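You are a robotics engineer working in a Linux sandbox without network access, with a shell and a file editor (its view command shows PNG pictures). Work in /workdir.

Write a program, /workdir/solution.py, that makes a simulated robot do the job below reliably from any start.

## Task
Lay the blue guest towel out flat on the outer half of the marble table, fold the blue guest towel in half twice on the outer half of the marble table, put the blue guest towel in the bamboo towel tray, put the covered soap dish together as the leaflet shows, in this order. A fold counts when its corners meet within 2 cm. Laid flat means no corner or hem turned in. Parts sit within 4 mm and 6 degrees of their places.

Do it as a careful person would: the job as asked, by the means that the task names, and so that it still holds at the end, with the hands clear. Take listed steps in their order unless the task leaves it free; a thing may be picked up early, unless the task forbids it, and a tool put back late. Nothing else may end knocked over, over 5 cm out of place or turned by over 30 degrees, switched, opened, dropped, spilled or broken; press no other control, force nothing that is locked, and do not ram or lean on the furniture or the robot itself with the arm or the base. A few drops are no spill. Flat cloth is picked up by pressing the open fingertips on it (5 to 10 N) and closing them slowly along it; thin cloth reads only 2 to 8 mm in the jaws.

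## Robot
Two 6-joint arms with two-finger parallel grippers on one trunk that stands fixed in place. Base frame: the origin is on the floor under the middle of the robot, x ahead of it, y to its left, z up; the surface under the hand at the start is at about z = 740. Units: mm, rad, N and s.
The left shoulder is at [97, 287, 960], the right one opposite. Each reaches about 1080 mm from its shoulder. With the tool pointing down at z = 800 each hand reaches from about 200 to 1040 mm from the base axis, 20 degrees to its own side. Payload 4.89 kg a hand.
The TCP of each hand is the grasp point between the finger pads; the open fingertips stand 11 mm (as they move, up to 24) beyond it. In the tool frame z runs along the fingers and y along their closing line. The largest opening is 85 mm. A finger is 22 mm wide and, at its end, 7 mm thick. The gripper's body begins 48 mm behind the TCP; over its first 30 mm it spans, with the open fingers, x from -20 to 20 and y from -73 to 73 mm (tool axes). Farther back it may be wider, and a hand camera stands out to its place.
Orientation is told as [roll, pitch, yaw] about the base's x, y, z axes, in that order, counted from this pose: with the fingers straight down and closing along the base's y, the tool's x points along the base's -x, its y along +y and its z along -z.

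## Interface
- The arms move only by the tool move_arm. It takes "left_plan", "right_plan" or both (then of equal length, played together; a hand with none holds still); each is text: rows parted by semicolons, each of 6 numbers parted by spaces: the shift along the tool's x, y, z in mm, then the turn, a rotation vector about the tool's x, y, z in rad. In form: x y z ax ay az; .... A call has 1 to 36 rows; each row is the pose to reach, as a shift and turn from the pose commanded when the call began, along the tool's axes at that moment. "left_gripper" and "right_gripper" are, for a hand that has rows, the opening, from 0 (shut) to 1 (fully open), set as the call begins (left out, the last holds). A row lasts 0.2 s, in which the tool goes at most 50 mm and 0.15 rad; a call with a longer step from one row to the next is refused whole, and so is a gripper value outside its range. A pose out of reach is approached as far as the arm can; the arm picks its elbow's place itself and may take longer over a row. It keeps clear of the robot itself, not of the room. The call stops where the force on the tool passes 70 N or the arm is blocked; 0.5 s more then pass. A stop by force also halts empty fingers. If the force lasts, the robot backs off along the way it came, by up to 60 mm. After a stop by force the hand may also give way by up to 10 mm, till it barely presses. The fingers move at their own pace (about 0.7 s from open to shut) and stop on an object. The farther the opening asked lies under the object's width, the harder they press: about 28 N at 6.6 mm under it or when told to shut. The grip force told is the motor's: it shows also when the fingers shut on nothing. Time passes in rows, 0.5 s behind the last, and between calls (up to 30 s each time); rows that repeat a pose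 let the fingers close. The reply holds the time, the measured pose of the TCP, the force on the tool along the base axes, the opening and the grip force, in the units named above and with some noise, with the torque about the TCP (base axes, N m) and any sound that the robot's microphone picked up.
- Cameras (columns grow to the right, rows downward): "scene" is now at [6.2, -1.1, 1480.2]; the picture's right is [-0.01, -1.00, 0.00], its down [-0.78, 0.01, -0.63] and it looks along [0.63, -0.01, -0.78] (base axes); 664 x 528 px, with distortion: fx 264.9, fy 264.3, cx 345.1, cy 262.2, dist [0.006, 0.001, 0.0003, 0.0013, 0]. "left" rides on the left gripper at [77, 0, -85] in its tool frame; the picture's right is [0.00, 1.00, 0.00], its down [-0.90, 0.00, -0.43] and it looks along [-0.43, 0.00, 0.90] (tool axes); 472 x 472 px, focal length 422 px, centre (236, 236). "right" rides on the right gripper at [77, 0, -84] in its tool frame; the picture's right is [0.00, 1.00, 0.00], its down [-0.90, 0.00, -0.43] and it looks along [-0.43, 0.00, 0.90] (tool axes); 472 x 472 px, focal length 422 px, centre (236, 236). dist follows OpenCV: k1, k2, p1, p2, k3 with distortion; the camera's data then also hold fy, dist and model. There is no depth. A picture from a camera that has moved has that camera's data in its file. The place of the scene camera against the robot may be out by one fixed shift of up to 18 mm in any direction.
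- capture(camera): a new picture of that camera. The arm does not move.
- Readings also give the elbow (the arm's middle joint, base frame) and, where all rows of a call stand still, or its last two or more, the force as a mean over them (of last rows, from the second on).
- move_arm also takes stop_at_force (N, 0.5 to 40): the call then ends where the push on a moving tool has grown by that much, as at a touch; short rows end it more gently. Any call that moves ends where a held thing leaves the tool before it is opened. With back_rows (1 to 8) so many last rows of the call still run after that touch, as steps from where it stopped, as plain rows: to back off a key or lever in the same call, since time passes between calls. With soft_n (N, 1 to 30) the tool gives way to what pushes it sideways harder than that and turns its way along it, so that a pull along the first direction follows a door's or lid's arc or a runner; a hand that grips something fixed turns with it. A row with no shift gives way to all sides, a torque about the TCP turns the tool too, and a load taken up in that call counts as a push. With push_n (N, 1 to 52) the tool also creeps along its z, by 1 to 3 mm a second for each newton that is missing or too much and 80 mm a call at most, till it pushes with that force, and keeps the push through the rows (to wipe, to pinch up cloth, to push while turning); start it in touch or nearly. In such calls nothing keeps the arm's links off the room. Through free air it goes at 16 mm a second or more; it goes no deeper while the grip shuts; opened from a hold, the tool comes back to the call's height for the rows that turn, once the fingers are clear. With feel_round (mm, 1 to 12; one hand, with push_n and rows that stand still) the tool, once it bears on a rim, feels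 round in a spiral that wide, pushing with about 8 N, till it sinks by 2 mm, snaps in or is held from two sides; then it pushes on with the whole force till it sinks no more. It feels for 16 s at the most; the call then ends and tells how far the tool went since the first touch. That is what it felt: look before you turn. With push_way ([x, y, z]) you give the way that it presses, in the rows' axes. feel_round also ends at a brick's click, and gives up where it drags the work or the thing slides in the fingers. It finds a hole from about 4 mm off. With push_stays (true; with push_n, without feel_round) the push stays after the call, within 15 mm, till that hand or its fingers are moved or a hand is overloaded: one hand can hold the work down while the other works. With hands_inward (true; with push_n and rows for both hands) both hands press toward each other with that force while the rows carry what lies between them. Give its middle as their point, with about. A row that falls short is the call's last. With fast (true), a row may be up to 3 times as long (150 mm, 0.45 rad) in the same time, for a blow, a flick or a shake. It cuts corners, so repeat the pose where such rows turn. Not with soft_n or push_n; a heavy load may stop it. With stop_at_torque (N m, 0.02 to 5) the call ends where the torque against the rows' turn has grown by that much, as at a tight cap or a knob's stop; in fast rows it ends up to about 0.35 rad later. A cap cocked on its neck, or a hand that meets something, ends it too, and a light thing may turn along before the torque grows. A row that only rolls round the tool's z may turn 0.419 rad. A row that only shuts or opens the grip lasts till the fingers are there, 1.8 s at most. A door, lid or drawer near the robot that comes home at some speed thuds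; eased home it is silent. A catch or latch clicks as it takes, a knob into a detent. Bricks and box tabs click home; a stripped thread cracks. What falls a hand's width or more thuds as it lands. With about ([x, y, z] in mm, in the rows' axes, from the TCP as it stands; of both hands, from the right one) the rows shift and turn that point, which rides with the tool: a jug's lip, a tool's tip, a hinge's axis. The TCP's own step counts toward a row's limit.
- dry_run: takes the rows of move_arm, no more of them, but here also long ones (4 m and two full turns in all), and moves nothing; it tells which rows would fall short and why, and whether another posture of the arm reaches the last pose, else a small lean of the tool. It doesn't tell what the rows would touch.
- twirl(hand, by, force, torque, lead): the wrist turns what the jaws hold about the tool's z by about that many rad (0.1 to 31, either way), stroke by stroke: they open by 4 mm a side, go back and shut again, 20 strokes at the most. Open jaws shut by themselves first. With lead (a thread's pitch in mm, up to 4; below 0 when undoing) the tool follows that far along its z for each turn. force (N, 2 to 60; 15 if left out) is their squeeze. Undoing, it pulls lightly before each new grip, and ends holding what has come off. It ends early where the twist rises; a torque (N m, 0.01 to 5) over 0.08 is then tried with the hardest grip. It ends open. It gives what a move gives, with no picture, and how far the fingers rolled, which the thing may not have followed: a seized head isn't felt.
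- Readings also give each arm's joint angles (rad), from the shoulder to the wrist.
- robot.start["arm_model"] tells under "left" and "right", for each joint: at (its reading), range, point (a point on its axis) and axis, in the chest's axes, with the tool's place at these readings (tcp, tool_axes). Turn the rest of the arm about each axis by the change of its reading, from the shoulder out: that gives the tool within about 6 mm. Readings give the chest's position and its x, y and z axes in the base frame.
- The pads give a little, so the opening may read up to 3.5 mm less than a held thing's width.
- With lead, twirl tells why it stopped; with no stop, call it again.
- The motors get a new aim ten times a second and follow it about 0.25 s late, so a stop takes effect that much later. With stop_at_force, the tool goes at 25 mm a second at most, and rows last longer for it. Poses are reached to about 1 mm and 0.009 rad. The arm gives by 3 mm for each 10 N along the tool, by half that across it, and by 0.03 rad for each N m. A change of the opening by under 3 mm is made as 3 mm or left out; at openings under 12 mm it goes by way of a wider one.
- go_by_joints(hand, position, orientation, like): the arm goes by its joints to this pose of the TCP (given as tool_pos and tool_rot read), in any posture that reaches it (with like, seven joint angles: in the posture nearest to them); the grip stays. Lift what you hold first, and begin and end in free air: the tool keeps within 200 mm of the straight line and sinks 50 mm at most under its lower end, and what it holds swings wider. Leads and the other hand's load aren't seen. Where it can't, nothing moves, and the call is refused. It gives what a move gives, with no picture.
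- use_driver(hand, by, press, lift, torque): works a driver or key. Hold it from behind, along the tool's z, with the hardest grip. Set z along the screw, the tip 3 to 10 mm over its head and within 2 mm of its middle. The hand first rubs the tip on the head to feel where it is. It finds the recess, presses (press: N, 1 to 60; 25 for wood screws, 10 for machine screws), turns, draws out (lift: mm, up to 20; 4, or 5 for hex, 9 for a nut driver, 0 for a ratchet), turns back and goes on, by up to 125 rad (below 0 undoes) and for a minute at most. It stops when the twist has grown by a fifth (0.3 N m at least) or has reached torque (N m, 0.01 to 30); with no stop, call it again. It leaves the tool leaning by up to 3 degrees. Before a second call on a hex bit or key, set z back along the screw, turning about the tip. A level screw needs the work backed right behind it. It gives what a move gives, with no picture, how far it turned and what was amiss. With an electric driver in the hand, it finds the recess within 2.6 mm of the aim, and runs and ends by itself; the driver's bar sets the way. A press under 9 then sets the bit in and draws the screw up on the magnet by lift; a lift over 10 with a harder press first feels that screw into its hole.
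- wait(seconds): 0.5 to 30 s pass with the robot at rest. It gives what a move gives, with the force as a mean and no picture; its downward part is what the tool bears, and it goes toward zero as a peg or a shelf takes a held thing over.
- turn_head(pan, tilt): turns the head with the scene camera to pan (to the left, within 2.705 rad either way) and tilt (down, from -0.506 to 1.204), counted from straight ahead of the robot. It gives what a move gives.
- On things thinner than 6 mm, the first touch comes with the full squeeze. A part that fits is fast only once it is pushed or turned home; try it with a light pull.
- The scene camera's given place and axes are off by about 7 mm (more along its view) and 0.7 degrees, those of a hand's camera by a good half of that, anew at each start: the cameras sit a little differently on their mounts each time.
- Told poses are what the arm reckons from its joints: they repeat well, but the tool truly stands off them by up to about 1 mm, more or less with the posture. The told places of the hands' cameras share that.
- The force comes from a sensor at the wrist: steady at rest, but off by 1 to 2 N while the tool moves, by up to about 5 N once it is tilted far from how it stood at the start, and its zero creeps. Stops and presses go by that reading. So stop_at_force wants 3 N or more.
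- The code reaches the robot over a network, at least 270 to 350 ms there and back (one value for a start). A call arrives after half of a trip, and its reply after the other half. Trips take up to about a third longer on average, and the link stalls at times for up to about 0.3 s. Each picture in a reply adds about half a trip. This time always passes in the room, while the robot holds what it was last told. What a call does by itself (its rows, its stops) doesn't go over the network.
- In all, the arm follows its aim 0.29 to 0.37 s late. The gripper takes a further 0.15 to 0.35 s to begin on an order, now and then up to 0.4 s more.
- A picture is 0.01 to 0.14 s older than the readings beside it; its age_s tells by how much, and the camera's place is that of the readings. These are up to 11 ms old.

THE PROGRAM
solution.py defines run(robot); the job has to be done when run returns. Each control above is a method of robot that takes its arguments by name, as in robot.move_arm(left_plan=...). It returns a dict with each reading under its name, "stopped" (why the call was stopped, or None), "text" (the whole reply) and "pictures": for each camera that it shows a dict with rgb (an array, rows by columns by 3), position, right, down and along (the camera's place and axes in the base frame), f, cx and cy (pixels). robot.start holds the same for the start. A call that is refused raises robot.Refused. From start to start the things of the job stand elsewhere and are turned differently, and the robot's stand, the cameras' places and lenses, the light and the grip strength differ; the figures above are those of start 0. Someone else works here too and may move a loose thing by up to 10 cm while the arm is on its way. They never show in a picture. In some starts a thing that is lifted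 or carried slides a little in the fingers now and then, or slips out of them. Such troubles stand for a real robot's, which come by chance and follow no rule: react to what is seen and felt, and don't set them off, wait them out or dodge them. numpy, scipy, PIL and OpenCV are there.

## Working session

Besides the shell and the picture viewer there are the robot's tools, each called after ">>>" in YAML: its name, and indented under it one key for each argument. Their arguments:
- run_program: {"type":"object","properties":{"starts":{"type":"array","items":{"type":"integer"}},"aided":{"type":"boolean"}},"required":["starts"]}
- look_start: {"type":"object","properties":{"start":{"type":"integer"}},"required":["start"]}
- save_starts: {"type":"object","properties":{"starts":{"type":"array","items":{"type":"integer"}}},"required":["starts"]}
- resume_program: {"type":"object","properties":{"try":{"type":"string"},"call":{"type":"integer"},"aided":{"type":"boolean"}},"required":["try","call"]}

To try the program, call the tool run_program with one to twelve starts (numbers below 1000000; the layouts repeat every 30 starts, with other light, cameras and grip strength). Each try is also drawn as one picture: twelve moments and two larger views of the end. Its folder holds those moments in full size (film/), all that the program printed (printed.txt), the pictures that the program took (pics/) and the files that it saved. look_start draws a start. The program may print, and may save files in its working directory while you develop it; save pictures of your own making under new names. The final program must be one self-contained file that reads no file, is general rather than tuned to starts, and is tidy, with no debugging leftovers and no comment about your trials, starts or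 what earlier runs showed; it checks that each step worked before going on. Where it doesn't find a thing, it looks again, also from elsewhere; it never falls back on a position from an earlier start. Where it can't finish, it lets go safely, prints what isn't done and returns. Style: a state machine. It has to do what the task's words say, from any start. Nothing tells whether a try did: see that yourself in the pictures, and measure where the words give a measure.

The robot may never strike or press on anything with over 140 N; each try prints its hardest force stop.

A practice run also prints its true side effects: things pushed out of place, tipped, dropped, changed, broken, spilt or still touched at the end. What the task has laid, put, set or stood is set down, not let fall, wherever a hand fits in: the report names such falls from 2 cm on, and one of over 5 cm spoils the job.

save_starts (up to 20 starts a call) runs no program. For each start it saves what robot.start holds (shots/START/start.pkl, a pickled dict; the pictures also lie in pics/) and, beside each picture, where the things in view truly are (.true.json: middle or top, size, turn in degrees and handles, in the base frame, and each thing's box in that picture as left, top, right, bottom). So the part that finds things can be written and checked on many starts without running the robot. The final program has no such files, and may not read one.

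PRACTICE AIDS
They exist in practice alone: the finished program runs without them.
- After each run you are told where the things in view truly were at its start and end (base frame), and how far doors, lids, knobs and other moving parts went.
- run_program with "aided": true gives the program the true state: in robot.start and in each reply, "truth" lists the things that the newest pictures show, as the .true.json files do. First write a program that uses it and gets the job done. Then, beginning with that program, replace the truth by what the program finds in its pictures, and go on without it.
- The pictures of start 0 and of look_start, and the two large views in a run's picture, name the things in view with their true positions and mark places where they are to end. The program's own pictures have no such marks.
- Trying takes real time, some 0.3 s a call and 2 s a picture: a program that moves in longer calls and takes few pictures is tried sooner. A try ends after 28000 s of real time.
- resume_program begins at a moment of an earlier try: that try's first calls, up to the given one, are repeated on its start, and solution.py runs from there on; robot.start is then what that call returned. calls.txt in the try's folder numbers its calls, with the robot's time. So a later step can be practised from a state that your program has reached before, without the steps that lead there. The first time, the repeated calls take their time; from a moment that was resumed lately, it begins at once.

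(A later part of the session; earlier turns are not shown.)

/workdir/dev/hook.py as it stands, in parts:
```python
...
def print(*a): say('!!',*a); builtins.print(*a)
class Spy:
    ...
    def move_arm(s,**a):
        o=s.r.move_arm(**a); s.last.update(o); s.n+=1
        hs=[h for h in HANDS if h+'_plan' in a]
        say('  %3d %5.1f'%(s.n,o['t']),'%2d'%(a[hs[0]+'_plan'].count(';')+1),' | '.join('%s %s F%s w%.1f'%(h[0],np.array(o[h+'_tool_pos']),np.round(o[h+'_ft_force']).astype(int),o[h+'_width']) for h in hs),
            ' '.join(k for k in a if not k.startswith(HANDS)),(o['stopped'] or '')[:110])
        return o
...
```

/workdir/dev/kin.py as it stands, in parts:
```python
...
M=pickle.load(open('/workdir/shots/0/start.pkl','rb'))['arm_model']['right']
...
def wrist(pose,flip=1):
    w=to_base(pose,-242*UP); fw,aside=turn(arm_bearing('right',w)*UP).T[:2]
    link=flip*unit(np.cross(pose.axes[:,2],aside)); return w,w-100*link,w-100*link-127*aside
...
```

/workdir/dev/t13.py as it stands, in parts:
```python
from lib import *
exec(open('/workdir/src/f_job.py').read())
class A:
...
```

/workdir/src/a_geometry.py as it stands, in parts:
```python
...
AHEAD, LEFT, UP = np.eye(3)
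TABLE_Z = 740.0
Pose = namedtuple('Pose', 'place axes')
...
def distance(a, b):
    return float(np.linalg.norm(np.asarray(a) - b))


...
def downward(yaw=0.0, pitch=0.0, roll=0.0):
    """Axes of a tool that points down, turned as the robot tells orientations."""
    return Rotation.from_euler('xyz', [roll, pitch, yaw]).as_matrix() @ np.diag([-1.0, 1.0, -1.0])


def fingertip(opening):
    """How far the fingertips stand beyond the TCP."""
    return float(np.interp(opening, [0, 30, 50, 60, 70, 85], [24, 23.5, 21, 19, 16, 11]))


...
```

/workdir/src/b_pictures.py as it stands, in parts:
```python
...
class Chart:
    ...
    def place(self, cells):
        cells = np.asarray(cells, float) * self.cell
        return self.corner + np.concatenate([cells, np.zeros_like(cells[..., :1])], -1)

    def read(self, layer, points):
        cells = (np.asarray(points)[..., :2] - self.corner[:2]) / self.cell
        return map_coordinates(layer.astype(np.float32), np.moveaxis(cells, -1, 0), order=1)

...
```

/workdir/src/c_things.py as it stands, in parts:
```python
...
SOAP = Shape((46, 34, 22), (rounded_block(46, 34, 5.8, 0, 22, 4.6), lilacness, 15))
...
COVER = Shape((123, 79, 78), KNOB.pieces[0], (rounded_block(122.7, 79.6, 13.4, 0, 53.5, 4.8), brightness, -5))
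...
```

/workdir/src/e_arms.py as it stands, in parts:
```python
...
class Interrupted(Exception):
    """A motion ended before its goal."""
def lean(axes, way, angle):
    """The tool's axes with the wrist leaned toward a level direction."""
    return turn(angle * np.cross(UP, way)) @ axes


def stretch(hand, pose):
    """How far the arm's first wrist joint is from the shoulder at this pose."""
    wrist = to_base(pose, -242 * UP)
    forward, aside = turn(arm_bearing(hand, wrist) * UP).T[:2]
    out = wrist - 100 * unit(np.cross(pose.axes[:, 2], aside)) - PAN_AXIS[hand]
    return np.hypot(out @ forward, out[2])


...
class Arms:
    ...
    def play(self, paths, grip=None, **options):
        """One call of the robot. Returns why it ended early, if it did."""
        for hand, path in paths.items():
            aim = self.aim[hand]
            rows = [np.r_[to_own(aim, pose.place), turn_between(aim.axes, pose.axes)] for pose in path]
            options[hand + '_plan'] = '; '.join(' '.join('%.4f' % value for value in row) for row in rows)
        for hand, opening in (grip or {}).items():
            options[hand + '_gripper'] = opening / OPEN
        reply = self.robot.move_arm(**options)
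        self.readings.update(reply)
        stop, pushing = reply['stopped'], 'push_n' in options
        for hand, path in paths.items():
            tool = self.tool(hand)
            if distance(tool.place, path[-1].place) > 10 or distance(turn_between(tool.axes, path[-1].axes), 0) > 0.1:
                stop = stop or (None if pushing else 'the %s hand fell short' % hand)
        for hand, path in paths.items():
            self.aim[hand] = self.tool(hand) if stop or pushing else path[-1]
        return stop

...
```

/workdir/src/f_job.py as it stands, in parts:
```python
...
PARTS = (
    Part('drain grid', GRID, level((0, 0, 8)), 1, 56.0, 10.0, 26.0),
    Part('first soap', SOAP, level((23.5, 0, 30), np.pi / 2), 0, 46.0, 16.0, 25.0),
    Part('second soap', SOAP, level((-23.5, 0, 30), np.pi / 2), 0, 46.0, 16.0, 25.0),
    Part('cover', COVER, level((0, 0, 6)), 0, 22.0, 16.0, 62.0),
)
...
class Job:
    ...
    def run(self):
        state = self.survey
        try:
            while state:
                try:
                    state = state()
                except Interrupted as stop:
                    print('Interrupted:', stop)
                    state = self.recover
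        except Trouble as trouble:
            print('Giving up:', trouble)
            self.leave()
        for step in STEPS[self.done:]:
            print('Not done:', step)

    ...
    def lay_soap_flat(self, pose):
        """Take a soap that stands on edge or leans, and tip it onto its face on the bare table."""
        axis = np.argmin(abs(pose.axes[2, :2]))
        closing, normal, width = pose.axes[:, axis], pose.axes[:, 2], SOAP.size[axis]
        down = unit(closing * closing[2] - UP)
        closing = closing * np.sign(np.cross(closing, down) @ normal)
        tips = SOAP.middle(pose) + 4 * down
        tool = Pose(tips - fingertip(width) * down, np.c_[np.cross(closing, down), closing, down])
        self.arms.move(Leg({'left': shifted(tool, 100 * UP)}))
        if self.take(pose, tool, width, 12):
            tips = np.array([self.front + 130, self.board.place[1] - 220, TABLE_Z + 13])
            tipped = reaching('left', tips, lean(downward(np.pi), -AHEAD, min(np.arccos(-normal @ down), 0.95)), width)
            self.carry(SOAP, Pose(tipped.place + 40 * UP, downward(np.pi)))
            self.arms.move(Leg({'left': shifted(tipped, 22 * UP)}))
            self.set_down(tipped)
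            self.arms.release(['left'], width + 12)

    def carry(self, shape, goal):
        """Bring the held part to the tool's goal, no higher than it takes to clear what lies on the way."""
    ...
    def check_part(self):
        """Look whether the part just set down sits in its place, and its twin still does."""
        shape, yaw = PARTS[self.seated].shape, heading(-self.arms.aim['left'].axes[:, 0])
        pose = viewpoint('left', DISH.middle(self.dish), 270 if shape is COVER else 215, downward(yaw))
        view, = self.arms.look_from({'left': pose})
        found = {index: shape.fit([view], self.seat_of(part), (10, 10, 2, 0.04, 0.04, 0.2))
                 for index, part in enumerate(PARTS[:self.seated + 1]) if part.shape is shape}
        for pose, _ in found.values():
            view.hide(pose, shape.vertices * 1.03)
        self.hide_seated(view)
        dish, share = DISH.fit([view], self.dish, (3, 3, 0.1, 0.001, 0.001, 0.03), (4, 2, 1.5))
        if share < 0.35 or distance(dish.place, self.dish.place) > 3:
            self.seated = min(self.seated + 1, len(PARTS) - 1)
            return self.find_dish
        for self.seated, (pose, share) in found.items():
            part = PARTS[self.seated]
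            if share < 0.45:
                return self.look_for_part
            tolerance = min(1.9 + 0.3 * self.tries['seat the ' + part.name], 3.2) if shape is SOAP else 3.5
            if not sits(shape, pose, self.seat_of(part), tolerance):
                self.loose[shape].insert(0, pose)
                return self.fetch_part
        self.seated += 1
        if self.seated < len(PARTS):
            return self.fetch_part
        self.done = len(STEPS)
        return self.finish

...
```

```bash
cd /workdir && cat dev/hook.py dev/ids.py dev/x5.py dev/x6.py dev/kin.py dev/mock2.py dev/build.sh dev/r.sh dev/d.sh
```

```text
# ---- development hook (not part of the final program)
import builtins, pickle, time, traceback
_log=open('log.txt','w'); LOG=[]; TRUTH={}
np.set_printoptions(precision=1,suppress=True,linewidth=220)
def say(*a): builtins.print(*a,file=_log,flush=True)
def print(*a): say('!!',*a); builtins.print(*a)
class Spy:
    def __init__(s,robot): s.r=robot; s.start=robot.start; s.last=dict(robot.start); s.state=''; s.n=0; s.job=None
    def __getattr__(s,k): return getattr(s.r,k)
    def move_arm(s,**a):
        o=s.r.move_arm(**a); s.last.update(o); s.n+=1
        hs=[h for h in HANDS if h+'_plan' in a]
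        say('  %3d %5.1f'%(s.n,o['t']),'%2d'%(a[hs[0]+'_plan'].count(';')+1),' | '.join('%s %s F%s w%.1f'%(h[0],np.array(o[h+'_tool_pos']),np.round(o[h+'_ft_force']).astype(int),o[h+'_width']) for h in hs),
            ' '.join(k for k in a if not k.startswith(HANDS)),(o['stopped'] or '')[:110])
        return o
    def capture(s,camera):
        o=s.r.capture(camera=camera); s.n+=1
        LOG.append(dict(tag=s.state,cam=camera,pic=o['pictures'][camera],truth=o.get('truth'),width=s.last.get(camera+'_width'),n=s.n,t=s.last['t']))
        for t in o.get('truth') or []:
            if t['name']=='blue guest towel':
                C=np.array(t['own_corners']).astype(int)
                if TRUTH.get('C')!=C.tolist(): say('      towel',C.tolist(),t['lies_open'])
                TRUTH['C']=C.tolist()
        return o
def spread(C): return max(distance(a[:2],b[:2]) for a in C for b in C)
def result(tag):
    C=np.array(TRUTH['C'])
    if tag=='flat':
        m=C.mean(0); k=lambda a,b:int(np.argmax((C-m)@(a,b,0))); TRUTH['k']=[k(-1,1),k(1,1),k(1,-1),k(-1,-1)]; return
    C=C[TRUTH['k']]
    if tag=='F1': say('RESULT F1 left',C[1]-C[0],'right',C[2]-C[3],'base',C[0],C[3])
    else: say('RESULT',tag,C[2]-C[3],C[1]-C[3],C[0]-C[3],'base',C[3],'spread %.0f'%spread(C))
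def _note(self,*a):
    if a[0]=='look': self.arms.robot.capture('right'); result(a[1]); return
    say('    NOTE',*[round(x,1) if isinstance(x,float) else x for x in a])
Job.note=_note
def _wrap(name):
    f=getattr(Job,name)
    def g(self):
        self.arms.robot.state=name; say(name,'(call %d)'%self.arms.robot.n)
        if name=='fold_lengthwise': result('flat')
        out=f(self)
        if name=='find_surroundings': say('    front %.0f limit %.0f'%(self.front,self.limit))
        if name=='inspect_towel':
            K,fl=self.cloth.corners(); say('    whole',self.cloth.whole,'area %.3f flaw %.1f'%(self.cloth.area/448/298,fl),np.linalg.norm(K-np.roll(K,-1,0),axis=1) if fl<999 else '',self.tips and [(t.place,round(t.clutter,2)) for t in self.tips.values()])
        if name=='check_strip': result('F1')
        if name=='fold_across': result('F2')
        if name in('slide_to_edge','stow'): result(name)
        if name in('fold_across','stow') and self.cloth: say('    stack %.1f %.1f'%(self.cloth.length,self.cloth.width),self.cloth.whole)
        return ROUTE(self,name,out)
    g.__name__=name; setattr(Job,name,g)
for _n in 'survey find_surroundings make_room return_tray inspect_towel lay_out shake_out fold_lengthwise check_strip fold_across check_stack slide_to_edge stow check_tray find_dish fetch_part look_for_part place_part check_part recover finish'.split():
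    if hasattr(Job,_n): _wrap(_n)
_fit=Shape.fit
def _fit2(self,views,start,slack,*a):
    p,q=_fit(self,views,start,slack,*a); import sys
    who=sys._getframe(1).f_code.co_name
    if who.startswith('<'): who=sys._getframe(2).f_code.co_name; who=sys._getframe(3).f_code.co_name if who=='best_fit' else who
    if who in('examine','place_part','check_part','find_dish','slide_tray'):
        nm=[k for k in('TRAY','DISH','GRID','SOAP','COVER') if globals()[k] is self][0]
        say('    fit',nm,self.middle(p),'yaw %.1f tilt %.1f q %.2f'%(np.degrees(heading(p.axes[:,0])),np.degrees(tilt_of(p)),q),'d',to_own(start,self.middle(p))-self.size*UP/2)
        tn={'DISH':'china soap dish','GRID':'bamboo drain grid','SOAP':'lavender guest soap','COVER':'china soap dish cover'}.get(nm)
        T=[t for t in LOG[-1]['truth'] or [] if t['name']==tn]
        if T: t=min(T,key=lambda t:distance(t['centre'],self.middle(p))); say('        true',t['centre'],t['yaw'],t['tilt'],'err',self.middle(p)-t['centre'])
        LOG[-1].setdefault('fits',[]).append((nm,tuple(start),tuple(p),q,len(views)))
    return p,q
Shape.fit=_fit2
_play=Arms.play
def _play2(self,paths,grip=None,**o):
    stop=_play(self,paths,grip,**o)
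    if stop and 'short' in stop:
        for h,p in paths.items(): say('    SHORT',h,p[-1].place,self.tool(h).place,turn_between(self.tool(h).axes,p[-1].axes)*57.3,np.array(self.readings[h+'_joint angles'])*57.3)
        say('    TEXT',self.readings['text'][:700].replace('\n',' / '))
    return stop
Arms.play=_play2
def ROUTE(job,name,out): return out
def SETUP(job,robot): pass
def run(robot):
    t0=time.time(); spy=Spy(robot); job=Job(spy); SETUP(job,robot)
    try: job.run()
    except Exception: say(traceback.format_exc()); builtins.print(traceback.format_exc()[-600:])
    finally: pickle.dump(LOG,open('log.pkl','wb')); say('wall %.0f'%(time.time()-t0))
IDS=[(0, [611.0, -11.0]), (1, [704.0, 136.0]), (2, [543.0, 25.0]), (3, [493.0, 239.0]), (4, [607.0, 2.0]), (5, [536.0, 144.0]), (6, [628.0, 132.0]), (7, [593.0, 151.0]), (8, [642.0, 87.0]), (9, [691.0, 61.0]), (10, [487.0, 90.0]), (11, [548.0, 130.0]), (12, [613.0, 166.0]), (13, [639.0, 171.0]), (14, [635.0, 183.0]), (15, [738.0, 155.0]), (16, [625.0, 141.0]), (17, [702.0, 62.0]), (18, [575.0, 110.0]), (19, [695.0, 121.0]), (20, [640.0, 104.0]), (21, [614.0, 179.0]), (22, [599.0, 114.0]), (23, [726.0, 19.0]), (24, [494.0, 95.0]), (25, [716.0, 62.0]), (26, [506.0, 39.0]), (27, [580.0, 203.0]), (28, [654.0, 180.0]), (29, [704.0, -4.0])]
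def which(robot):
    c=[t for t in robot.start['truth'] if t['name']=='blue guest towel'][0]['centre']
    return min(IDS,key=lambda r:distance(r[1],c[:2]))[0]
VAR={0:(45,.0,50),12:(60,.4,50),4:(75,0,50),1:(45,.5,50),3:(60,0,50),13:(60,.4,64),10:(75,.3,50),7:(45,.5,64),18:(60,0,64),24:(45,.5,50),16:(60,.4,50),25:(60,0,50)}
def SETUP(job,robot):
    global SECOND_FOLD
    job.id=which(robot); v=VAR[job.id]; say('start',job.id,v); SECOND_FOLD=SECOND_FOLD._replace(inset=v[0],swing=v[1],bite=v[2],opening=60 if v[2]<60 else 66,held=v[2]-12)
Job.stack_is_neat=lambda self: self.cloth and self.cloth.length<280 and self.cloth.width<190
def ROUTE(job,name,out):
    if name=='return_tray' and out==job.find_dish: job.look_at_stack(job.tray.place,TRAY_FLOOR); result('end'); return job.finish
    if name in('check_stack','slide_to_edge') and out==job.inspect_towel: return None
    if name in('fold_lengthwise','check_strip') and out==job.inspect_towel and job.tries['lay the towel out flat']>3: return None
    if name=='inspect_towel' and job.tries['lay the towel out flat']>4 and out!=job.fold_lengthwise: return None
    if out==job.recover or name=='recover': return None
    return out
def probe(job):
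    arms=job.arms; R=[]
    arms.move(Leg({'right':Pose(np.array([420.,-60,1000]),downward()),'left':Pose(np.array([420.,560,1060]),downward(-.6))}))
    for flip in (0,1):
      for front in (298,348,398,498):
        for y in (-150,-100,-50,0,50,100,150,200):
          for ln in (0.85,1.0,1.15):
            for yaw in (-0.3,0.0,0.35,0.7,1.0):
                up=downward(-np.pi/2+yaw+np.pi*flip); inward=turn(yaw*UP)[:,0]
                axes=lean(up,-inward,ln); spot=np.array([front-15,y+32,TABLE_Z]); sg=np.sign(axes[2,1])
                f=lambda sh,o: Pose(spot+sh-axes@(0,-sg*o/2,fingertip(o)),axes)
                P=[f(-70*inward+90*UP,85),f(-70*inward-38*UP,85),f(-38*UP,85),f(5*UP,14)]
                aim=arms.aim['right']
                rows='; '.join(' '.join('%.4f'%v for v in np.r_[to_own(aim,p.place),turn_between(aim.axes,p.axes)]) for p in P)
                if flip and (ln!=1.0 or y%100): continue
                try: o=arms.robot.r.dry_run(right_plan=rows); t=o['text']
                except Exception as e: t='EXC '+str(e); o={}
                R.append((flip,front,y,ln,yaw,t))
                if len(R)<3: say({k:v for k,v in o.items() if k not in('truth',)})
    pickle.dump(R,open('probe.pkl','wb'))
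def SETUP(job,robot):
    job.id=which(robot); say('start',job.id)
def ROUTE(job,name,out):
    if name=='survey' and job.id==1: probe(job); return None
    if name=='find_surroundings': job.done=4; return job.find_dish
    if job.arms.readings['t']>260: return None
    return out
from lib import *
M=pickle.load(open('/workdir/shots/0/start.pkl','rb'))['arm_model']['right']
def fk(q):
    T=Pose(np.array([0,0,960.]),np.eye(3)); pts=[]
    for a,p,ax,v in zip(M['at'],M['point'],M['axis'],q):
        pts.append(to_base(T,p)); R=turn((v-a)*np.array(ax)); T=compose(T,Pose(np.array(p)-R@p,R))
    return np.array(pts),compose(T,Pose(np.array(M['tcp']),np.array(M['tool_axes']).T))
def wrist(pose,flip=1):
    w=to_base(pose,-242*UP); fw,aside=turn(arm_bearing('right',w)*UP).T[:2]
    link=flip*unit(np.cross(pose.axes[:,2],aside)); return w,w-100*link,w-100*link-127*aside
if __name__=='__main__':
    for q in ([8.6,60.5,0,148.2,255.5,36.8,53.3],[24.6,51.6,0,147.8,256.6,49.3,67.1],[33,50.4,0,150.6,261.6,57.1,73],[40,47.3,0,144.8,254.6,63,76.6]):
        P,T=fk(np.radians(q)); print(T.place.round(),'elbow',P[3].round(),'w1',P[4].round(),'w2',P[5].round(),'w3',P[6].round(),[w.round() for w in wrist(T)])
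    R=pickle.load(open('/workdir/runs/016_start1/probe.pkl','rb')); out=[]
    import re
    for flip,front,y,ln,yaw,t in R:
        up=downward(-np.pi/2+yaw+np.pi*flip); inward=turn(yaw*UP)[:,0]; axes=lean(up,-inward,ln); spot=np.array([front-15,y+32,TABLE_Z]); sg=np.sign(axes[2,1])
        f=lambda sh,o: Pose(spot+sh-axes@(0,-sg*o/2,fingertip(o)),axes)
        P=[f(-70*inward+90*UP,85),f(-70*inward-38*UP,85),f(-38*UP,85),f(5*UP,14)]
        bad=[] if 'every' in t else [int(k) for k in re.search(r'short: row ([\d, ]+)',t).group(1).replace(',',' ').split()]
        if 'every' in t or "robot's body" in t:
            for k,p in enumerate(P):
                if k+1 in bad and k+1!=bad[0]: continue
                out.append(np.r_[k+1 in bad,np.ravel(wrist(p))])
    np.save('/tmp/probe.npy',out)
    A=np.array(out); im=np.full((900,1500,3),255,np.uint8)
    for j,(c,off) in enumerate(((4,0),(7,750))):
        for r in A:
            col=(0,0,255) if r[0] else (0,150,0)
            cv2.circle(im,(int(off+150+r[c]*1.3),int(430-(r[c+2]-650)*1.2)),2,col,-1)
            cv2.circle(im,(int(off+150+r[c]*1.3),int(650-r[c+1]*.45)),2,col,-1)
        for x in range(-100,401,100): cv2.putText(im,str(x),(int(off+150+x*1.3),445),0,.4,(0,0,0),1); cv2.line(im,(int(off+150+x*1.3),0),(int(off+150+x*1.3),900),(200,200,200),1)
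        for z in range(700,1001,100): cv2.putText(im,str(z),(off+2,int(430-(z-650)*1.2)),0,.4,(0,0,0),1)
        for y in range(-400,401,200): cv2.putText(im,str(y),(off+2,int(650-y*.45)),0,.4,(0,0,0),1)
    cv2.imwrite('a.png',im)
"""Kinematic stand-in with a crude renderer; the towel's shape is scripted by the job's state."""
import pickle,json,numpy as np,sys,os,cv2
G={'__name__':'sol'}
os.makedirs('/tmp/mock',exist_ok=True); os.chdir('/tmp/mock')
exec(compile(open('/workdir/solution.py').read(),'solution.py','exec'),G)
globals().update({k:v for k,v in G.items() if not k.startswith('__') and k!='print'})
class Refused(Exception): pass
class Mock:
    Refused=Refused
    def __init__(s,n):
        s.start=pickle.load(open(f'/workdir/shots/{n}/start.pkl','rb'))
        T=json.load(open(f'/workdir/shots/{n}/pics/000_scene.true.json'))['things']
        s.o={k:v for k,v in s.start.items() if k not in('pictures','arm_model')}
        s.P={h:Pose(np.array(s.o[h+'_tool_pos']),downward(*s.o[h+'_tool_rot'][::-1])) for h in HANDS}
        s.things=[]; s.held=None; s.start['truth']=T
        for t in T:
            sh={'bamboo drain grid':GRID,'lavender guest soap':SOAP,'china soap dish cover':COVER,'china soap dish':DISH,'soap board':BOARD,'bamboo towel tray':TRAY}.get(t['name'])
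            if sh: s.things.append([sh,level(np.array(t['centre'])-UP*(14 if sh is TRAY else sh.size[2]/2),np.radians(t['yaw']+(90 if sh is BOARD else 0)))])
            if sh is BOARD: s.tx,s.ty=t['centre'][0]+5,t['centre'][1]-355
        c=np.array([s.tx,s.ty,746.]); s.towel=c+np.array([[-110,-100,0],[-50,0,0],[-60,120,0],[20,60,0],[110,20,0],[90,-70,0],[0,-60,0]])
    def rect(s,c,a,b,z): s.towel=at(c,z)+np.array([[-a,-b,0],[-a,b,0],[a,b,0],[a,-b,0]])/2
    def move_arm(s,**a):
        n=[]; st=s.spy.state; job=s.job
        for h in s.P:
            if h+'_plan' in a:
                rows=np.array([[float(v) for v in r.split()] for r in a[h+'_plan'].split(';')]); n.append(len(rows))
                assert 1<=len(rows)<=36
                q=np.vstack([np.zeros(6),rows])
                assert np.linalg.norm(np.diff(q[:,:3],axis=0),axis=1).max()<=50,'step'
                r=Rotation.from_rotvec(q[:,3:]); assert (r[:-1].inv()*r[1:]).magnitude().max()<=.15+1e-6,'turn'
                if h+'_gripper' in a:
                    assert 0<=a[h+'_gripper']<=1; w=85*a[h+'_gripper']; was=s.o[h+'_gripper_force']; tip=to_base(s.P[h],UP*20); s.o[h+'_gripper_force']=0
                    if st=='fetch_part' and w<PARTS[job.seated].width:
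                        th=min((t for t in s.things if t[0] is PARTS[job.seated].shape),key=lambda t:distance(t[1].place[:2],tip[:2])); s.held=(h,th,compose(inverse(s.P[h]),th[1])); w=PARTS[job.seated].width-1; s.o[h+'_gripper_force']=28
                    elif w==0:
                        w=5; s.o[h+'_gripper_force']=28
                        if st in('make_room','return_tray'): th=[t for t in s.things if t[0] is TRAY][0]; s.held=(h,th,compose(inverse(s.P[h]),th[1]))
                    elif was:
                        s.held=None
                        if st=='lay_out': s.rect((job.front+175,job.middle_y),296,446,746)
                        if st=='fold_lengthwise': s.rect((job.front+107,job.middle_y),150,446,746)
                        if st=='fold_across': s.rect((job.front+107,job.middle_y-112),150,225,753)
                        if st=='stow': s.rect(job.tray.place,150,225,759)
                    s.o[h+'_width']=w
                P0=s.P[h]; s.P[h]=compose(s.P[h],Pose(rows[-1,:3],turn(rows[-1,3:])))
                if st=='slide_to_edge' and 'push_n' in a: s.towel=to_base(s.P[h],to_own(P0,s.towel))
                for r in rows:
                    if stretch(h,compose(P0,Pose(r[:3],turn(r[3:]))))>812: print('REACH',st,h,to_base(P0,r[:3]).round())
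                s.o[h+'_tool_pos']=list(s.P[h].place.round(1)); s.o[h+'_tool_rot']=list(Rotation.from_matrix(s.P[h].axes@np.diag([-1.,1,-1])).as_euler('xyz'))
                s.o[h+'_ft_force']=[0,0,7 if 'push_n' in a else 0]
                if s.held and s.held[0]==h:
                    old=s.held[1][1]; s.held[1][1]=compose(s.P[h],s.held[2])
                    if st=='return_tray': s.towel=s.towel+s.held[1][1].place-old.place
        assert len(set(n))==1
        s.o['t']+=.2*n[0]+1.0
        return dict(s.o,pictures={})
    def dry_run(s,**a): return dict(text='dry',stopped=None)
    def wait(s,seconds): return dict(s.o,pictures={})
    def capture(s,camera):
        s.o['t']+=.35; cam=compose(s.P[camera],CAMERA); im=np.full((1416,1416,3),(70,55,30),np.uint8)
        def poly(P,col,hull=True):
            own=to_own(cam,P)
            if own[:,2].min()<5:
                if not hull: return
                own=own[own[:,2]>5]
                if len(own)<3: return
            px=np.rint(((236+422*own[:,:2]/own[:,2:])*3-.5)*4).astype(np.int32)
            cv2.fillPoly(im,[cv2.convexHull(px) if hull else px],col,shift=2)
        X,Y=np.meshgrid(np.linspace(s.tx-215,s.tx+600,12),np.linspace(s.ty-635,s.ty+635,12)); poly(np.c_[X.ravel(),Y.ravel(),X.ravel()*0+740],(225,225,220))
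        col={TRAY:(190,140,70),BOARD:(150,160,170),DISH:(240,240,240),GRID:(170,110,50),SOAP:(180,140,210),COVER:(235,235,235)}
        L=sorted(s.things,key=lambda t:(t[0] not in(TRAY,BOARD),t[0] is not DISH,t[0].middle(t[1])[2]))
        for sh,p in L[:2]: poly(to_base(p,sh.vertices),col[sh])
        poly(s.towel,(70,130,200),False)
        for sh,p in L[2:]:
            for v,ch,c in sh.pieces[::-1]: poly(to_base(p,v),(60,100,190) if ch is blueness else col[sh])
        w=s.o[camera+'_width']
        for sd in(-1,1): poly(to_base(s.P[camera],prism(22,6.5,.5,-40,fingertip(w),(0,sd*(w/2+3.3)))),(60,60,60))
        im=cv2.resize(im,(472,472),interpolation=cv2.INTER_AREA); cv2.imwrite('/tmp/mock/%03d.png'%s.spy.n,im[...,::-1])
        return dict(text='taken',stopped=None,truth=[dict(name='blue guest towel',own_corners=s.towel[:4],lies_open=1)],pictures={camera:dict(rgb=im,position=cam.place,right=cam.axes[:,0],down=cam.axes[:,1],along=cam.axes[:,2],f=422,cx=236,cy=236)})
m=Mock(int(sys.argv[1])); old=G['SETUP']
def setup(job,robot): m.job=job; m.spy=job.arms.robot; old(job,robot)
G['SETUP']=setup
G['calibrate']=lambda p: Calibration(EXACT_MOUNT,np.ones(3),1.0)
G['run'](m); print('sim time',m.o['t'])
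#!/bin/sh
cd /workdir
if [ "$1" = final ]; then cat src/?_*.py > solution.py; else cat src/?_*.py dev/hook.py dev/ids.py "$@" > solution.py; fi
python3 -m py_compile solution.py && wc -l solution.py
#!/bin/sh
for d in /workdir/runs/$1*; do echo "== $(basename $d) $(grep -m1 '^start' $d/log.txt | cut -d' ' -f3-)"; grep -E "RESULT ($2)|SHORT|NOTE edge|Traceback|Error" $d/log.txt | sed 's/RESULT //; s/ \+/ /g; s/\[ /[/g' | cut -c1-150; done
#!/bin/sh
# compact dish log: RUN START [from] [count]
sed -n '/find_dish/,$p' /workdir/runs/$1_start$2/log.txt | grep -v towel | sed 's/stopped in row \([0-9]*\) (left hand): the force on the tool changed.*/STOP \1/; s/; the commanded.*//; s/ d \[.*//; s/ \+/ /g; s/\[ /[/g' | awk '/^ true/{printf " <%s",$0; next}{printf "\n%s",$0}' | tail -n +${3:-1} | head -${4:-60} | cut -c1-170
```

```bash
cd /workdir && python3 - <<'E'
import re
p='src/f_job.py'; s=open(p).read()
s=s.replace("""lean(downward(np.pi), -AHEAD, min(np.arccos(-normal @ down), 0.95)), width)
            self.carry(SOAP, Pose(tipped.place + 40 * UP, downward(np.pi)))""","""lean(upright, -LEFT, min(np.arccos(-normal @ down), 0.95)), width)
            self.carry(SOAP, Pose(tipped.place + 40 * UP, upright))""")
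s=s.replace("""            tips = np.array([self.front + 130, self.board.place[1] - 220, TABLE_Z + 13])
""","""            tips, upright = np.array([self.front + 130, self.board.place[1] - 220, TABLE_Z + 13]), downward(-np.pi / 2)
""")
s=s.replace("""        if share < 0.35 or distance(dish.place, self.dish.place) > 3:
            self.seated = min(self.seated + 1, len(PARTS) - 1)
            return self.find_dish
""","""        if share < 0.35 and shape is not COVER:
            self.seated += 1
            return self.find_dish
        if share > 0.5 and distance(dish.place, self.dish.place) > 2.5:
            self.dish = dish
""")
s=s.replace("""                except Interrupted as stop:
                    print('Interrupted:', stop)""","""                except Interrupted as stop:
                    print('Interrupted:', stop)""")
p2='src/e_arms.py'; t=open(p2).read()
t=t.replace("""        reply = self.robot.move_arm(**options)
""","""        try:
            reply = self.robot.move_arm(**options)
        except self.robot.Refused as refusal:
            raise Interrupted(str(refusal))
""")
open(p,'w').write(s); open(p2,'w').write(t)
E
cd dev && python3 - <<'E'
from kin import *
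print([(round(np.degrees(a)),round(np.degrees(b))) for a,b in M['range']])
print(np.array(M['point']).round()); print(np.array(M['axis']).round(2))
for front,y in ((298,-20),(298,30),(298,100),(348,-20),(348,30),(348,80),(398,-70),(398,-20),(398,30),(448,-20),(448,-70),(498,-70)):
  for ln,yaw,off,out,dip in ((1.15,.35,15,70,38),(1.15,.1,18,50,30),(1.0,.1,18,50,34),(.9,.1,18,50,38),(1.15,0,23,50,30)):
    up=downward(-yaw); inward=up[:,1]; axes=lean(up,-inward,ln); spot=np.array([front-off,y+32,TABLE_Z])
    f=lambda sh,o: Pose(spot+sh-axes@(0,-o/2,fingertip(o)),axes)
    P=[f(-out*inward-dip*UP,85),f(-dip*UP,85),f(5*UP,14)]
    W=[wrist(p) for p in P]
    print(front,y,(ln,yaw),'w3',W[0][0].round(),'w2',[w[1][[0,2]].round().astype(int).tolist() for w in W],'stretch',[round(stretch('right',p)) for p in P])
E
```

```text
[(-170, 170), (-95, 112), (0, 0), (2, 164), (-66, 273), (-170, 170), (-175, 175)]
[[  60. -420.    0.]
 [  27. -286.    0.]
 [  27. -286.    0.]
 [ 119. -398.  420.]
 [ 469. -312.  268.]
 [ 439. -188.  268.]
 [ 536. -164.  168.]]
[[ 0.    0.    1.  ]
 [-0.24  0.97  0.  ]
 [ 0.    0.    0.  ]
 [-0.24  0.97  0.  ]
 [ 0.24 -0.97  0.  ]
 [-0.97 -0.24 -0.  ]
 [ 0.    0.   -1.  ]]
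298 -20 (1.15, 0.35) w3 [ 186. -254.  844.] w2 [[124, 767], [164, 758], [151, 776]] stretch [215, 277, 242]
298 -20 (1.15, 0.1) w3 [ 254. -250.  852.] w2 [[169, 801], [193, 781], [181, 797]] stretch [208, 263, 230]
298 -20 (1.0, 0.1) w3 [ 256. -227.  878.] w2 [[172, 829], [190, 816], [180, 839]] stretch [201, 253, 213]
298 -20 (0.9, 0.1) w3 [ 258. -209.  893.] w2 [[175, 845], [191, 835], [181, 864]] stretch [204, 253, 210]
298 -20 (1.15, 0) w3 [ 275. -252.  852.] w2 [[181, 820], [199, 792], [190, 812]] stretch [200, 258, 224]
298 30 (1.15, 0.35) w3 [ 186. -204.  844.] w2 [[140, 759], [172, 756], [161, 772]] stretch [256, 317, 283]
298 30 (1.15, 0.1) w3 [ 254. -200.  852.] w2 [[188, 781], [206, 773], [197, 784]] stretch [261, 309, 280]
298 30 (1.0, 0.1) w3 [ 256. -177.  878.] w2 [[186, 815], [201, 808], [193, 828]] stretch [251, 299, 262]
298 30 (0.9, 0.1) w3 [ 258. -159.  893.] w2 [[186, 834], [201, 828], [192, 855]] stretch [251, 300, 259]
298 30 (1.15, 0) w3 [ 275. -202.  852.] w2 [[199, 792], [215, 779], [207, 793]] stretch [258, 307, 277]
298 100 (1.15, 0.35) w3 [ 186. -134.  844.] w2 [[151, 755], [179, 754], [169, 770]] stretch [313, 375, 343]
298 100 (1.15, 0.1) w3 [ 254. -130.  852.] w2 [[206, 770], [218, 767], [212, 777]] stretch [325, 371, 343]
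298 100 (1.0, 0.1) w3 [ 256. -107.  878.] w2 [[201, 806], [213, 803], [206, 821]] stretch [316, 363, 328]
298 100 (0.9, 0.1) w3 [258. -89. 893.] w2 [[200, 826], [211, 823], [204, 848]] stretch [317, 365, 325]
298 100 (1.15, 0) w3 [ 275. -132.  852.] w2 [[219, 776], [229, 771], [224, 781]] stretch [326, 371, 343]
348 -20 (1.15, 0.35) w3 [ 236. -254.  844.] w2 [[170, 770], [210, 760], [196, 779]] stretch [232, 297, 262]
348 -20 (1.15, 0.1) w3 [ 304. -250.  852.] w2 [[216, 805], [237, 786], [227, 802]] stretch [235, 287, 256]
348 -20 (1.0, 0.1) w3 [ 306. -227.  878.] w2 [[219, 834], [235, 820], [225, 844]] stretch [231, 279, 242]
348 -20 (0.9, 0.1) w3 [ 308. -209.  893.] w2 [[221, 850], [236, 839], [226, 869]] stretch [234, 281, 241]
348 -20 (1.15, 0) w3 [ 325. -252.  852.] w2 [[229, 825], [244, 798], [236, 818]] stretch [231, 283, 251]
348 30 (1.15, 0.35) w3 [ 236. -204.  844.] w2 [[184, 761], [218, 757], [206, 774]] stretch [274, 336, 303]
348 30 (1.15, 0.1) w3 [ 304. -200.  852.] w2 [[233, 785], [250, 776], [242, 788]] stretch [285, 332, 303]
348 30 (1.0, 0.1) w3 [ 306. -177.  878.] w2 [[231, 820], [246, 812], [237, 832]] stretch [276, 323, 288]
348 30 (0.9, 0.1) w3 [ 308. -159.  893.] w2 [[231, 839], [245, 832], [236, 859]] stretch [278, 325, 286]
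348 30 (1.15, 0) w3 [ 325. -202.  852.] w2 [[244, 798], [258, 784], [251, 798]] stretch [283, 330, 301]
348 80 (1.15, 0.35) w3 [ 236. -154.  844.] w2 [[194, 757], [224, 756], [213, 772]] stretch [314, 377, 344]
348 80 (1.15, 0.1) w3 [ 304. -150.  852.] w2 [[246, 776], [260, 771], [253, 781]] stretch [330, 375, 347]
348 80 (1.0, 0.1) w3 [ 306. -127.  878.] w2 [[241, 812], [254, 807], [247, 825]] stretch [321, 367, 332]
348 80 (0.9, 0.1) w3 [ 308. -109.  893.] w2 [[240, 832], [253, 827], [245, 853]] stretch [322, 369, 331]
348 80 (1.15, 0) w3 [ 325. -152.  852.] w2 [[258, 784], [269, 776], [264, 788]] stretch [330, 375, 348]
398 -70 (1.15, 0.35) w3 [ 286. -304.  844.] w2 [[200, 793], [244, 769], [229, 791]] stretch [211, 285, 248]
398 -70 (1.15, 0.1) w3 [ 354. -300.  852.] w2 [[254, 841], [269, 809], [260, 832]] stretch [223, 272, 241]
398 -70 (1.0, 0.1) w3 [ 356. -277.  878.] w2 [[258, 859], [271, 838], [263, 865]] stretch [226, 269, 236]
398 -70 (0.9, 0.1) w3 [ 358. -259.  893.] w2 [[261, 869], [273, 854], [265, 886]] stretch [232, 273, 238]
398 -70 (1.15, 0) w3 [ 375. -302.  852.] w2 [[276, 863], [278, 829], [275, 854]] stretch [231, 268, 243]
398 -20 (1.15, 0.35) w3 [ 286. -254.  844.] w2 [[217, 772], [256, 762], [242, 781]] stretch [258, 323, 289]
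398 -20 (1.15, 0.1) w3 [ 354. -250.  852.] w2 [[264, 809], [283, 790], [273, 806]] stretch [268, 317, 288]
398 -20 (1.0, 0.1) w3 [ 356. -227.  878.] w2 [[266, 838], [281, 824], [272, 848]] stretch [266, 310, 277]
398 -20 (0.9, 0.1) w3 [ 358. -209.  893.] w2 [[268, 854], [282, 843], [273, 872]] stretch [269, 313, 277]
398 -20 (1.15, 0) w3 [ 375. -252.  852.] w2 [[278, 829], [290, 804], [283, 823]] stretch [268, 313, 286]
398 30 (1.15, 0.35) w3 [ 286. -204.  844.] w2 [[230, 763], [264, 759], [252, 776]] stretch [298, 361, 328]
398 30 (1.15, 0.1) w3 [ 354. -200.  852.] w2 [[279, 789], [295, 779], [287, 792]] stretch [314, 359, 332]
398 30 (1.0, 0.1) w3 [ 356. -177.  878.] w2 [[277, 824], [291, 815], [283, 836]] stretch [307, 352, 318]
398 30 (0.9, 0.1) w3 [ 358. -159.  893.] w2 [[277, 843], [290, 835], [282, 863]] stretch [309, 354, 317]
398 30 (1.15, 0) w3 [ 375. -202.  852.] w2 [[290, 804], [303, 789], [296, 803]] stretch [313, 358, 331]
448 -20 (1.15, 0.35) w3 [ 336. -254.  844.] w2 [[265, 774], [303, 764], [289, 782]] stretch [290, 354, 321]
448 -20 (1.15, 0.1) w3 [ 404. -250.  852.] w2 [[313, 811], [330, 793], [321, 809]] stretch [306, 351, 324]
448 -20 (1.0, 0.1) w3 [ 406. -227.  878.] w2 [[315, 841], [328, 828], [320, 851]] stretch [305, 345, 315]
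448 -20 (0.9, 0.1) w3 [ 408. -209.  893.] w2 [[317, 857], [329, 846], [321, 876]] stretch [309, 348, 316]
448 -20 (1.15, 0) w3 [ 425. -252.  852.] w2 [[327, 832], [337, 809], [332, 828]] stretch [309, 348, 324]
448 -70 (1.15, 0.35) w3 [ 336. -304.  844.] w2 [[251, 791], [292, 771], [278, 792]] stretch [248, 318, 284]
448 -70 (1.15, 0.1) w3 [ 404. -300.  852.] w2 [[305, 839], [318, 812], [310, 833]] stretch [268, 310, 284]
448 -70 (1.0, 0.1) w3 [ 406. -277.  878.] w2 [[308, 859], [319, 841], [312, 867]] stretch [271, 309, 280]
448 -70 (0.9, 0.1) w3 [ 408. -259.  893.] w2 [[311, 871], [321, 857], [314, 889]] stretch [276, 313, 282]
448 -70 (1.15, 0) w3 [ 425. -302.  852.] w2 [[326, 862], [327, 832], [325, 855]] stretch [278, 309, 288]
498 -70 (1.15, 0.35) w3 [ 386. -304.  844.] w2 [[302, 790], [341, 772], [327, 793]] stretch [290, 355, 323]
498 -70 (1.15, 0.1) w3 [ 454. -300.  852.] w2 [[355, 838], [367, 814], [360, 833]] stretch [315, 352, 328]
498 -70 (1.0, 0.1) w3 [ 456. -277.  878.] w2 [[358, 860], [368, 843], [362, 869]] stretch [317, 351, 325]
498 -70 (0.9, 0.1) w3 [ 458. -259.  893.] w2 [[360, 872], [370, 859], [364, 890]] stretch [322, 355, 328]
498 -70 (1.15, 0) w3 [ 475. -302.  852.] w2 [[375, 861], [377, 834], [375, 856]] stretch [326, 352, 335]
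```

```bash
cd /workdir && ls runs | sed 's/_start.*//' | uniq -c | tr '\n' ';'; echo; sed -n '/def stow/,$p' dev/exp5.py | head -90; echo ------; cat dev/x3.py dev/x4.py; dev/r.sh 015 "F2|slide|round|half|clamped|hanging|laid|stow|end" | head -120
```

```text
      1 003;      1 004;      4 005;     12 006;     12 007;      6 008;      6 009;      6 010;     12 011;     12 012;     12 013;     12 014;     12 015;     12 016;
------
VAR={0:('hemM','crlow'),12:('hemK','crXlow'),4:('hemD','ham'),1:('hemS','crS'),3:('crS','open2'),13:('crL','hemK'),2:('crX','hemM'),7:('open2','crlow'),
     18:('open1','ham'),24:('hemK','hemD'),16:('ham','crL'),27:('crS','hemS')}
def SETUP(job,robot):
    job.id=which(robot); job.var=VAR[job.id]; say('start',job.id,job.var)
def ROUTE(job,name,out):
    if name=='fold_across' and out==job.check_stack:
        job.arms.robot.state='exp'; say('STACK at call',job.arms.robot.n); mid=job.cloth.middle
        carry(job,job.var[0],False)
        goal=job.tray_home if job.tray_home.place[1]<mid[1]-300 else shifted(job.tray_home,LEFT*(mid[1]-300-job.tray_home.place[1]))
        job.slide_tray(goal); job.arms.rise(HANDS,900)
        carry(job,job.var[1],True); return None
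    if name in('fold_lengthwise','check_strip') and out==job.inspect_towel and job.tries['lay the towel out flat']>3: return None
    if name=='inspect_towel' and job.tries['lay the towel out flat']>4 and out!=job.fold_lengthwise: return None
    if name=='recover' and job.tries['move freely']>1: return None
    return out
VAR={0:'ABCDG',12:'BCEAH',4:'CAFBE',1:'DECJB',3:'EBHCA',13:'KBLFC',2:'HCBGD',7:'FDAEJ',18:'GJCHI',24:'JHELB',16:'KCDIF',27:'LEGAC'}
def SETUP(job,robot):
    job.id=which(robot); job.var=VAR[job.id]; say('start',job.id,job.var)
def ROUTE(job,name,out):
    if name=='fold_across' and out==job.check_stack:
        job.arms.robot.state='exp'; say('STACK at call',job.arms.robot.n); mid=np.array([job.front+135,job.limit-310,TABLE_Z])
        for v in job.var:
            if not job.cloth or job.cloth.length>290 or job.cloth.width>200: break
            carry(job,v,mid,TABLE_Z)
        return None
    if name in('fold_lengthwise','check_strip') and out==job.inspect_towel and job.tries['lay the towel out flat']>3: return None
    if name=='inspect_towel' and job.tries['lay the towel out flat']>4 and out!=job.fold_lengthwise: return None
    if name=='recover' and job.tries['move freely']>1: return None
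    return out
== 015_start0 (45, 0.0, 50)
F2 [-4 -9 6] [-2 -12 12] [-4 3 19] base [447 -231 743] spread 15
 NOTE edge 398.8 [365.8 -17.1 753. ]
slide_to_edge [-7 -9 8] [-7 -12 14] [-9 3 19] base [375 -3 733] spread 15
 SHORT right [386.3 21.8 745.3] [362.4 -42.8 798.8] [-0.1 -0.1 -0.3] [8.6 60.5 0. 148.2 255.5 36.8 53.3]
== 015_start1 (45, 0.5, 50)
F2 [-8 -8 6] [-9 -10 12] [-7 6 19] base [463 -40 743] spread 16
 NOTE edge 448.3 [416. -31. 753.]
slide_to_edge [-8 -8 8] [-11 -10 13] [-10 6 19] base [428 -21 737] spread 16
round [-8 -8 8] [-11 -10 13] [-10 6 19] base [428 -21 737] spread 16
half [-7 -8 7] [-10 -9 13] [-8 7 16] base [426 -21 744] spread 16
clamped [-8 -8 7] [-11 -9 12] [-10 4 8] base [427 -21 759] spread 14
hanging [-3 4 10] [-3 9 14] [-6 11 -1] base [661 -174 1050] spread 13
laid [-6 -4 10] [-8 -2 16] [-6 9 5] base [515 -422 786] spread 13
stow [-4 -4 6] [-4 -4 12] [-2 12 20] base [504 -438 749] spread 16
end [-4 -4 6] [-4 -4 12] [-2 13 19] base [504 -278 749] spread 17
== 015_start10 (75, 0.3, 50)
F2 [-6 -6 7] [-7 -9 15] [-8 8 21] base [339 -194 745] spread 17
 NOTE edge 299.3 [267.1 54.8 753. ]
slide_to_edge [-7 -8 7] [-9 -11 14] [-11 7 20] base [279 66 739] spread 18
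 SHORT right [286.8 93.7 745.3] [261.7 28.1 852.7] [-0.2 0.3 -0. ] [33. 50.4 0. 150.6 261.6 57.1 73. ]
== 015_start12 (60, 0.4, 50)
F2 [-6 -7 6] [-5 -9 12] [-2 6 18] base [433 -117 743] spread 15
 NOTE edge 398.2 [364.9 29.1 753. ]
slide_to_edge [-7 -7 7] [-7 -9 13] [-7 7 20] base [374 39 734] spread 16
round [-7 -7 7] [-7 -9 13] [-7 7 20] base [374 39 734] spread 16
half [-7 -6 7] [-7 -8 13] [-6 7 16] base [373 39 745] spread 15
clamped [-7 -7 6] [-8 -9 10] [-8 4 7] base [374 42 760] spread 13
hanging [-3 3 8] [-2 6 11] [-6 10 -2] base [582 -217 1049] spread 12
laid [-6 -3 7] [-5 -3 12] [-7 8 5] base [467 -479 784] spread 11
stow [-2 -2 7] [2 -3 12] [0 13 19] base [457 -495 749] spread 16
end [-2 -2 7] [2 -4 12] [0 13 19] base [458 -426 749] spread 17
== 015_start13 (60, 0.4, 64)
F2 [-9 -9 6] [-10 -16 11] [-9 -1 18] base [418 -52 743] spread 19
 NOTE edge 398.6 [365.6 29.2 753. ]
slide_to_edge [-9 -9 4] [-12 -16 9] [-12 0 15] base [379 46 737] spread 20
round [-9 -9 3] [-12 -16 9] [-12 0 15] base [379 46 737] spread 20
half [-10 -9 5] [-12 -16 12] [-12 0 15] base [378 46 741] spread 20
clamped [-9 -10 7] [-11 -16 14] [-12 -3 11] base [377 47 756] spread 19
hanging [-4 3 12] [-2 7 21] [-8 10 8] base [583 -170 1042] spread 13
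laid [-7 -5 10] [-7 -7 19] [-11 2 12] base [487 -434 780] spread 11
stow [-2 -8 6] [0 -13 11] [-3 3 18] base [477 -448 749] spread 16
end [-2 -7 6] [1 -13 11] [-3 4 18] base [476 -307 749] spread 17
== 015_start16 (60, 0.4, 50)
F2 [-11 -6 6] [-13 -9 13] [-8 9 19] base [438 -126 743] spread 19
 NOTE edge 400.2 [367.5 27.3 753. ]
slide_to_edge [-11 -6 5] [-14 -9 10] [-10 9 17] base [382 37 740] spread 18
round [-11 -6 5] [-14 -9 10] [-10 9 17] base [382 37 740] spread 18
half [-11 -6 7] [-13 -8 13] [-9 9 16] base [381 37 744] spread 17
clamped [-11 -6 6] [-14 -8 13] [-12 6 7] base [382 38 759] spread 16
hanging [-7 4 10] [-7 8 13] [-10 10 -2] base [582 -240 1047] spread 14
laid [-9 -1 8] [-11 -1 15] [-11 10 4] base [474 -505 783] spread 15
stow [-2 -1 6] [-3 -2 14] [-2 15 19] base [461 -522 749] spread 17
end [-3 -2 6] [-4 -3 14] [-2 15 19] base [462 -340 749] spread 18
== 015_start18 (60, 0, 64)
F2 [-9 -8 5] [-7 -19 8] [-4 -3 18] base [366 -144 743] spread 20
 NOTE edge 349.5 [322.5 45. 753. ]
slide_to_edge [-9 -9 5] [-7 -20 9] [-6 -4 19] base [330 66 737] spread 21
 SHORT right [337. 83.9 745.3] [312.6 16.8 838.7] [-0.1 -0.3 0.2] [24.6 51.6 0. 147.8 256.6 49.3 67.1]
== 015_start24 (45, 0.5, 50)
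F2 [-9 0 6] [-13 -10 17] [-10 8 19] base [338 -160 743] spread 18
 NOTE edge 298.1 [268.2 96.3 753. ]
slide_to_edge [-9 0 4] [-14 -9 14] [-11 8 18] base [283 109 741] spread 17
 SHORT right [285.6 135.1 745.3] [261.3 70. 854.7] [0.2 -0.2 0.3] [40.3 47.5 0. 144.4 254.7 63. 76.7]
== 015_start25 (60, 0, 50)
F2 [-5 -7 5] [-10 -21 8] [-9 -5 17] base [532 -204 743] spread 23
 NOTE edge 497.9 [464.2 -153.1 753. ]
slide_to_edge [-5 -8 6] [-11 -21 8] [-12 -5 16] base [477 -131 735] spread 24
round [-5 -8 6] [-11 -21 8] [-12 -5 16] base [477 -131 735] spread 24
half [-6 -7 5] [-11 -20 9] [-12 -4 15] base [476 -132 739] spread 23
clamped [-8 -10 6] [-13 -23 12] [-13 -7 13] base [476 -131 754] spread 26
hanging [-3 2 11] [-4 2 26] [-7 9 12] base [683 -303 1037] spread 11
laid [-5 -4 9] [-10 -15 21] [-11 0 15] base [582 -563 776] spread 18
stow [0 -5 6] [-2 -17 10] [-5 0 18] base [573 -577 749] spread 17
end [0 -4 6] [-2 -16 10] [-5 0 18] base [573 -526 749] spread 16
== 015_start3 (60, 0, 50)
F2 [-1 -7 5] [-2 -37 0] [-4 -23 14] base [326 -78 743] spread 37
 NOTE edge 298.3 [268.4 95.3 753. ]
slide_to_edge [-2 -7 4] [-3 -37 3] [-7 -24 15] base [276 136 734] spread 37
 SHORT right [285.9 134.1 745.3] [261.2 67.3 853.9] [-0.2 -0.1 0. ] [40. 47.3 0. 144.8 254.6 63. 76.6]
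== 015_start4 (75, 0, 50)
F2 [-10 -11 6] [-7 -14 11] [-7 2 18] base [430 -150 743] spread 16
 NOTE edge 399.1 [363.9 26.6 753. ]
slide_to_edge [-9 -12 4] [-7 -15 10] [-9 2 16] base [375 42 738] spread 17
round [-9 -12 5] [-7 -15 10] [-9 2 16] base [375 42 738] spread 17
half [-9 -11 5] [-7 -13 11] [-8 3 16] base [374 41 742] spread 16
clamped [-10 -12 7] [-8 -14 13] [-10 -1 9] base [375 43 757] spread 16
hanging [-4 3 17] [1 5 16] [-7 10 5] base [587 -269 1043] spread 12
laid [-7 -6 12] [-2 -6 15] [-9 5 8] base [479 -531 780] spread 13
stow [-4 -10 6] [0 -9 12] [-4 6 18] base [471 -545 749] spread 16
end [-4 -9 6] [1 -9 12] [-4 7 18] base [471 -423 749] spread 17
== 015_start7 (45, 0.5, 64)
F2 [-2 -11 9] [-12 63 41] [-7 82 25] base [385 -63 743] spread 93
 NOTE edge 349.5 [327.5 60.3 753. ]
slide_to_edge [-8 -11 12] [-14 65 52] [-7 83 40] base [320 70 726] spread 94
 NOTE edge 349.7 [279. 72.4 753. ]
slide_to_edge [-13 -11 10] [-28 69 58] [-16 88 50] base [323 78 709] spread 99
 NOTE edge 349.8 [353.1 66.6 753. ]
slide_to_edge [0 -11 8] [-12 70 38] [-8 89 24] base [342 75 743] spread 100
 NOTE edge 349.6 [285.3 72.9 753. ]
slide_to_edge [-9 -10 10] [-23 76 50] [-10 99 39] base [321 80 714] spread 109
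 NOTE edge 349.6 [353.6 68.1 753. ]
slide_to_edge [1 -11 8] [-14 71 38] [-9 96 24] base [341 76 743] spread 107
```

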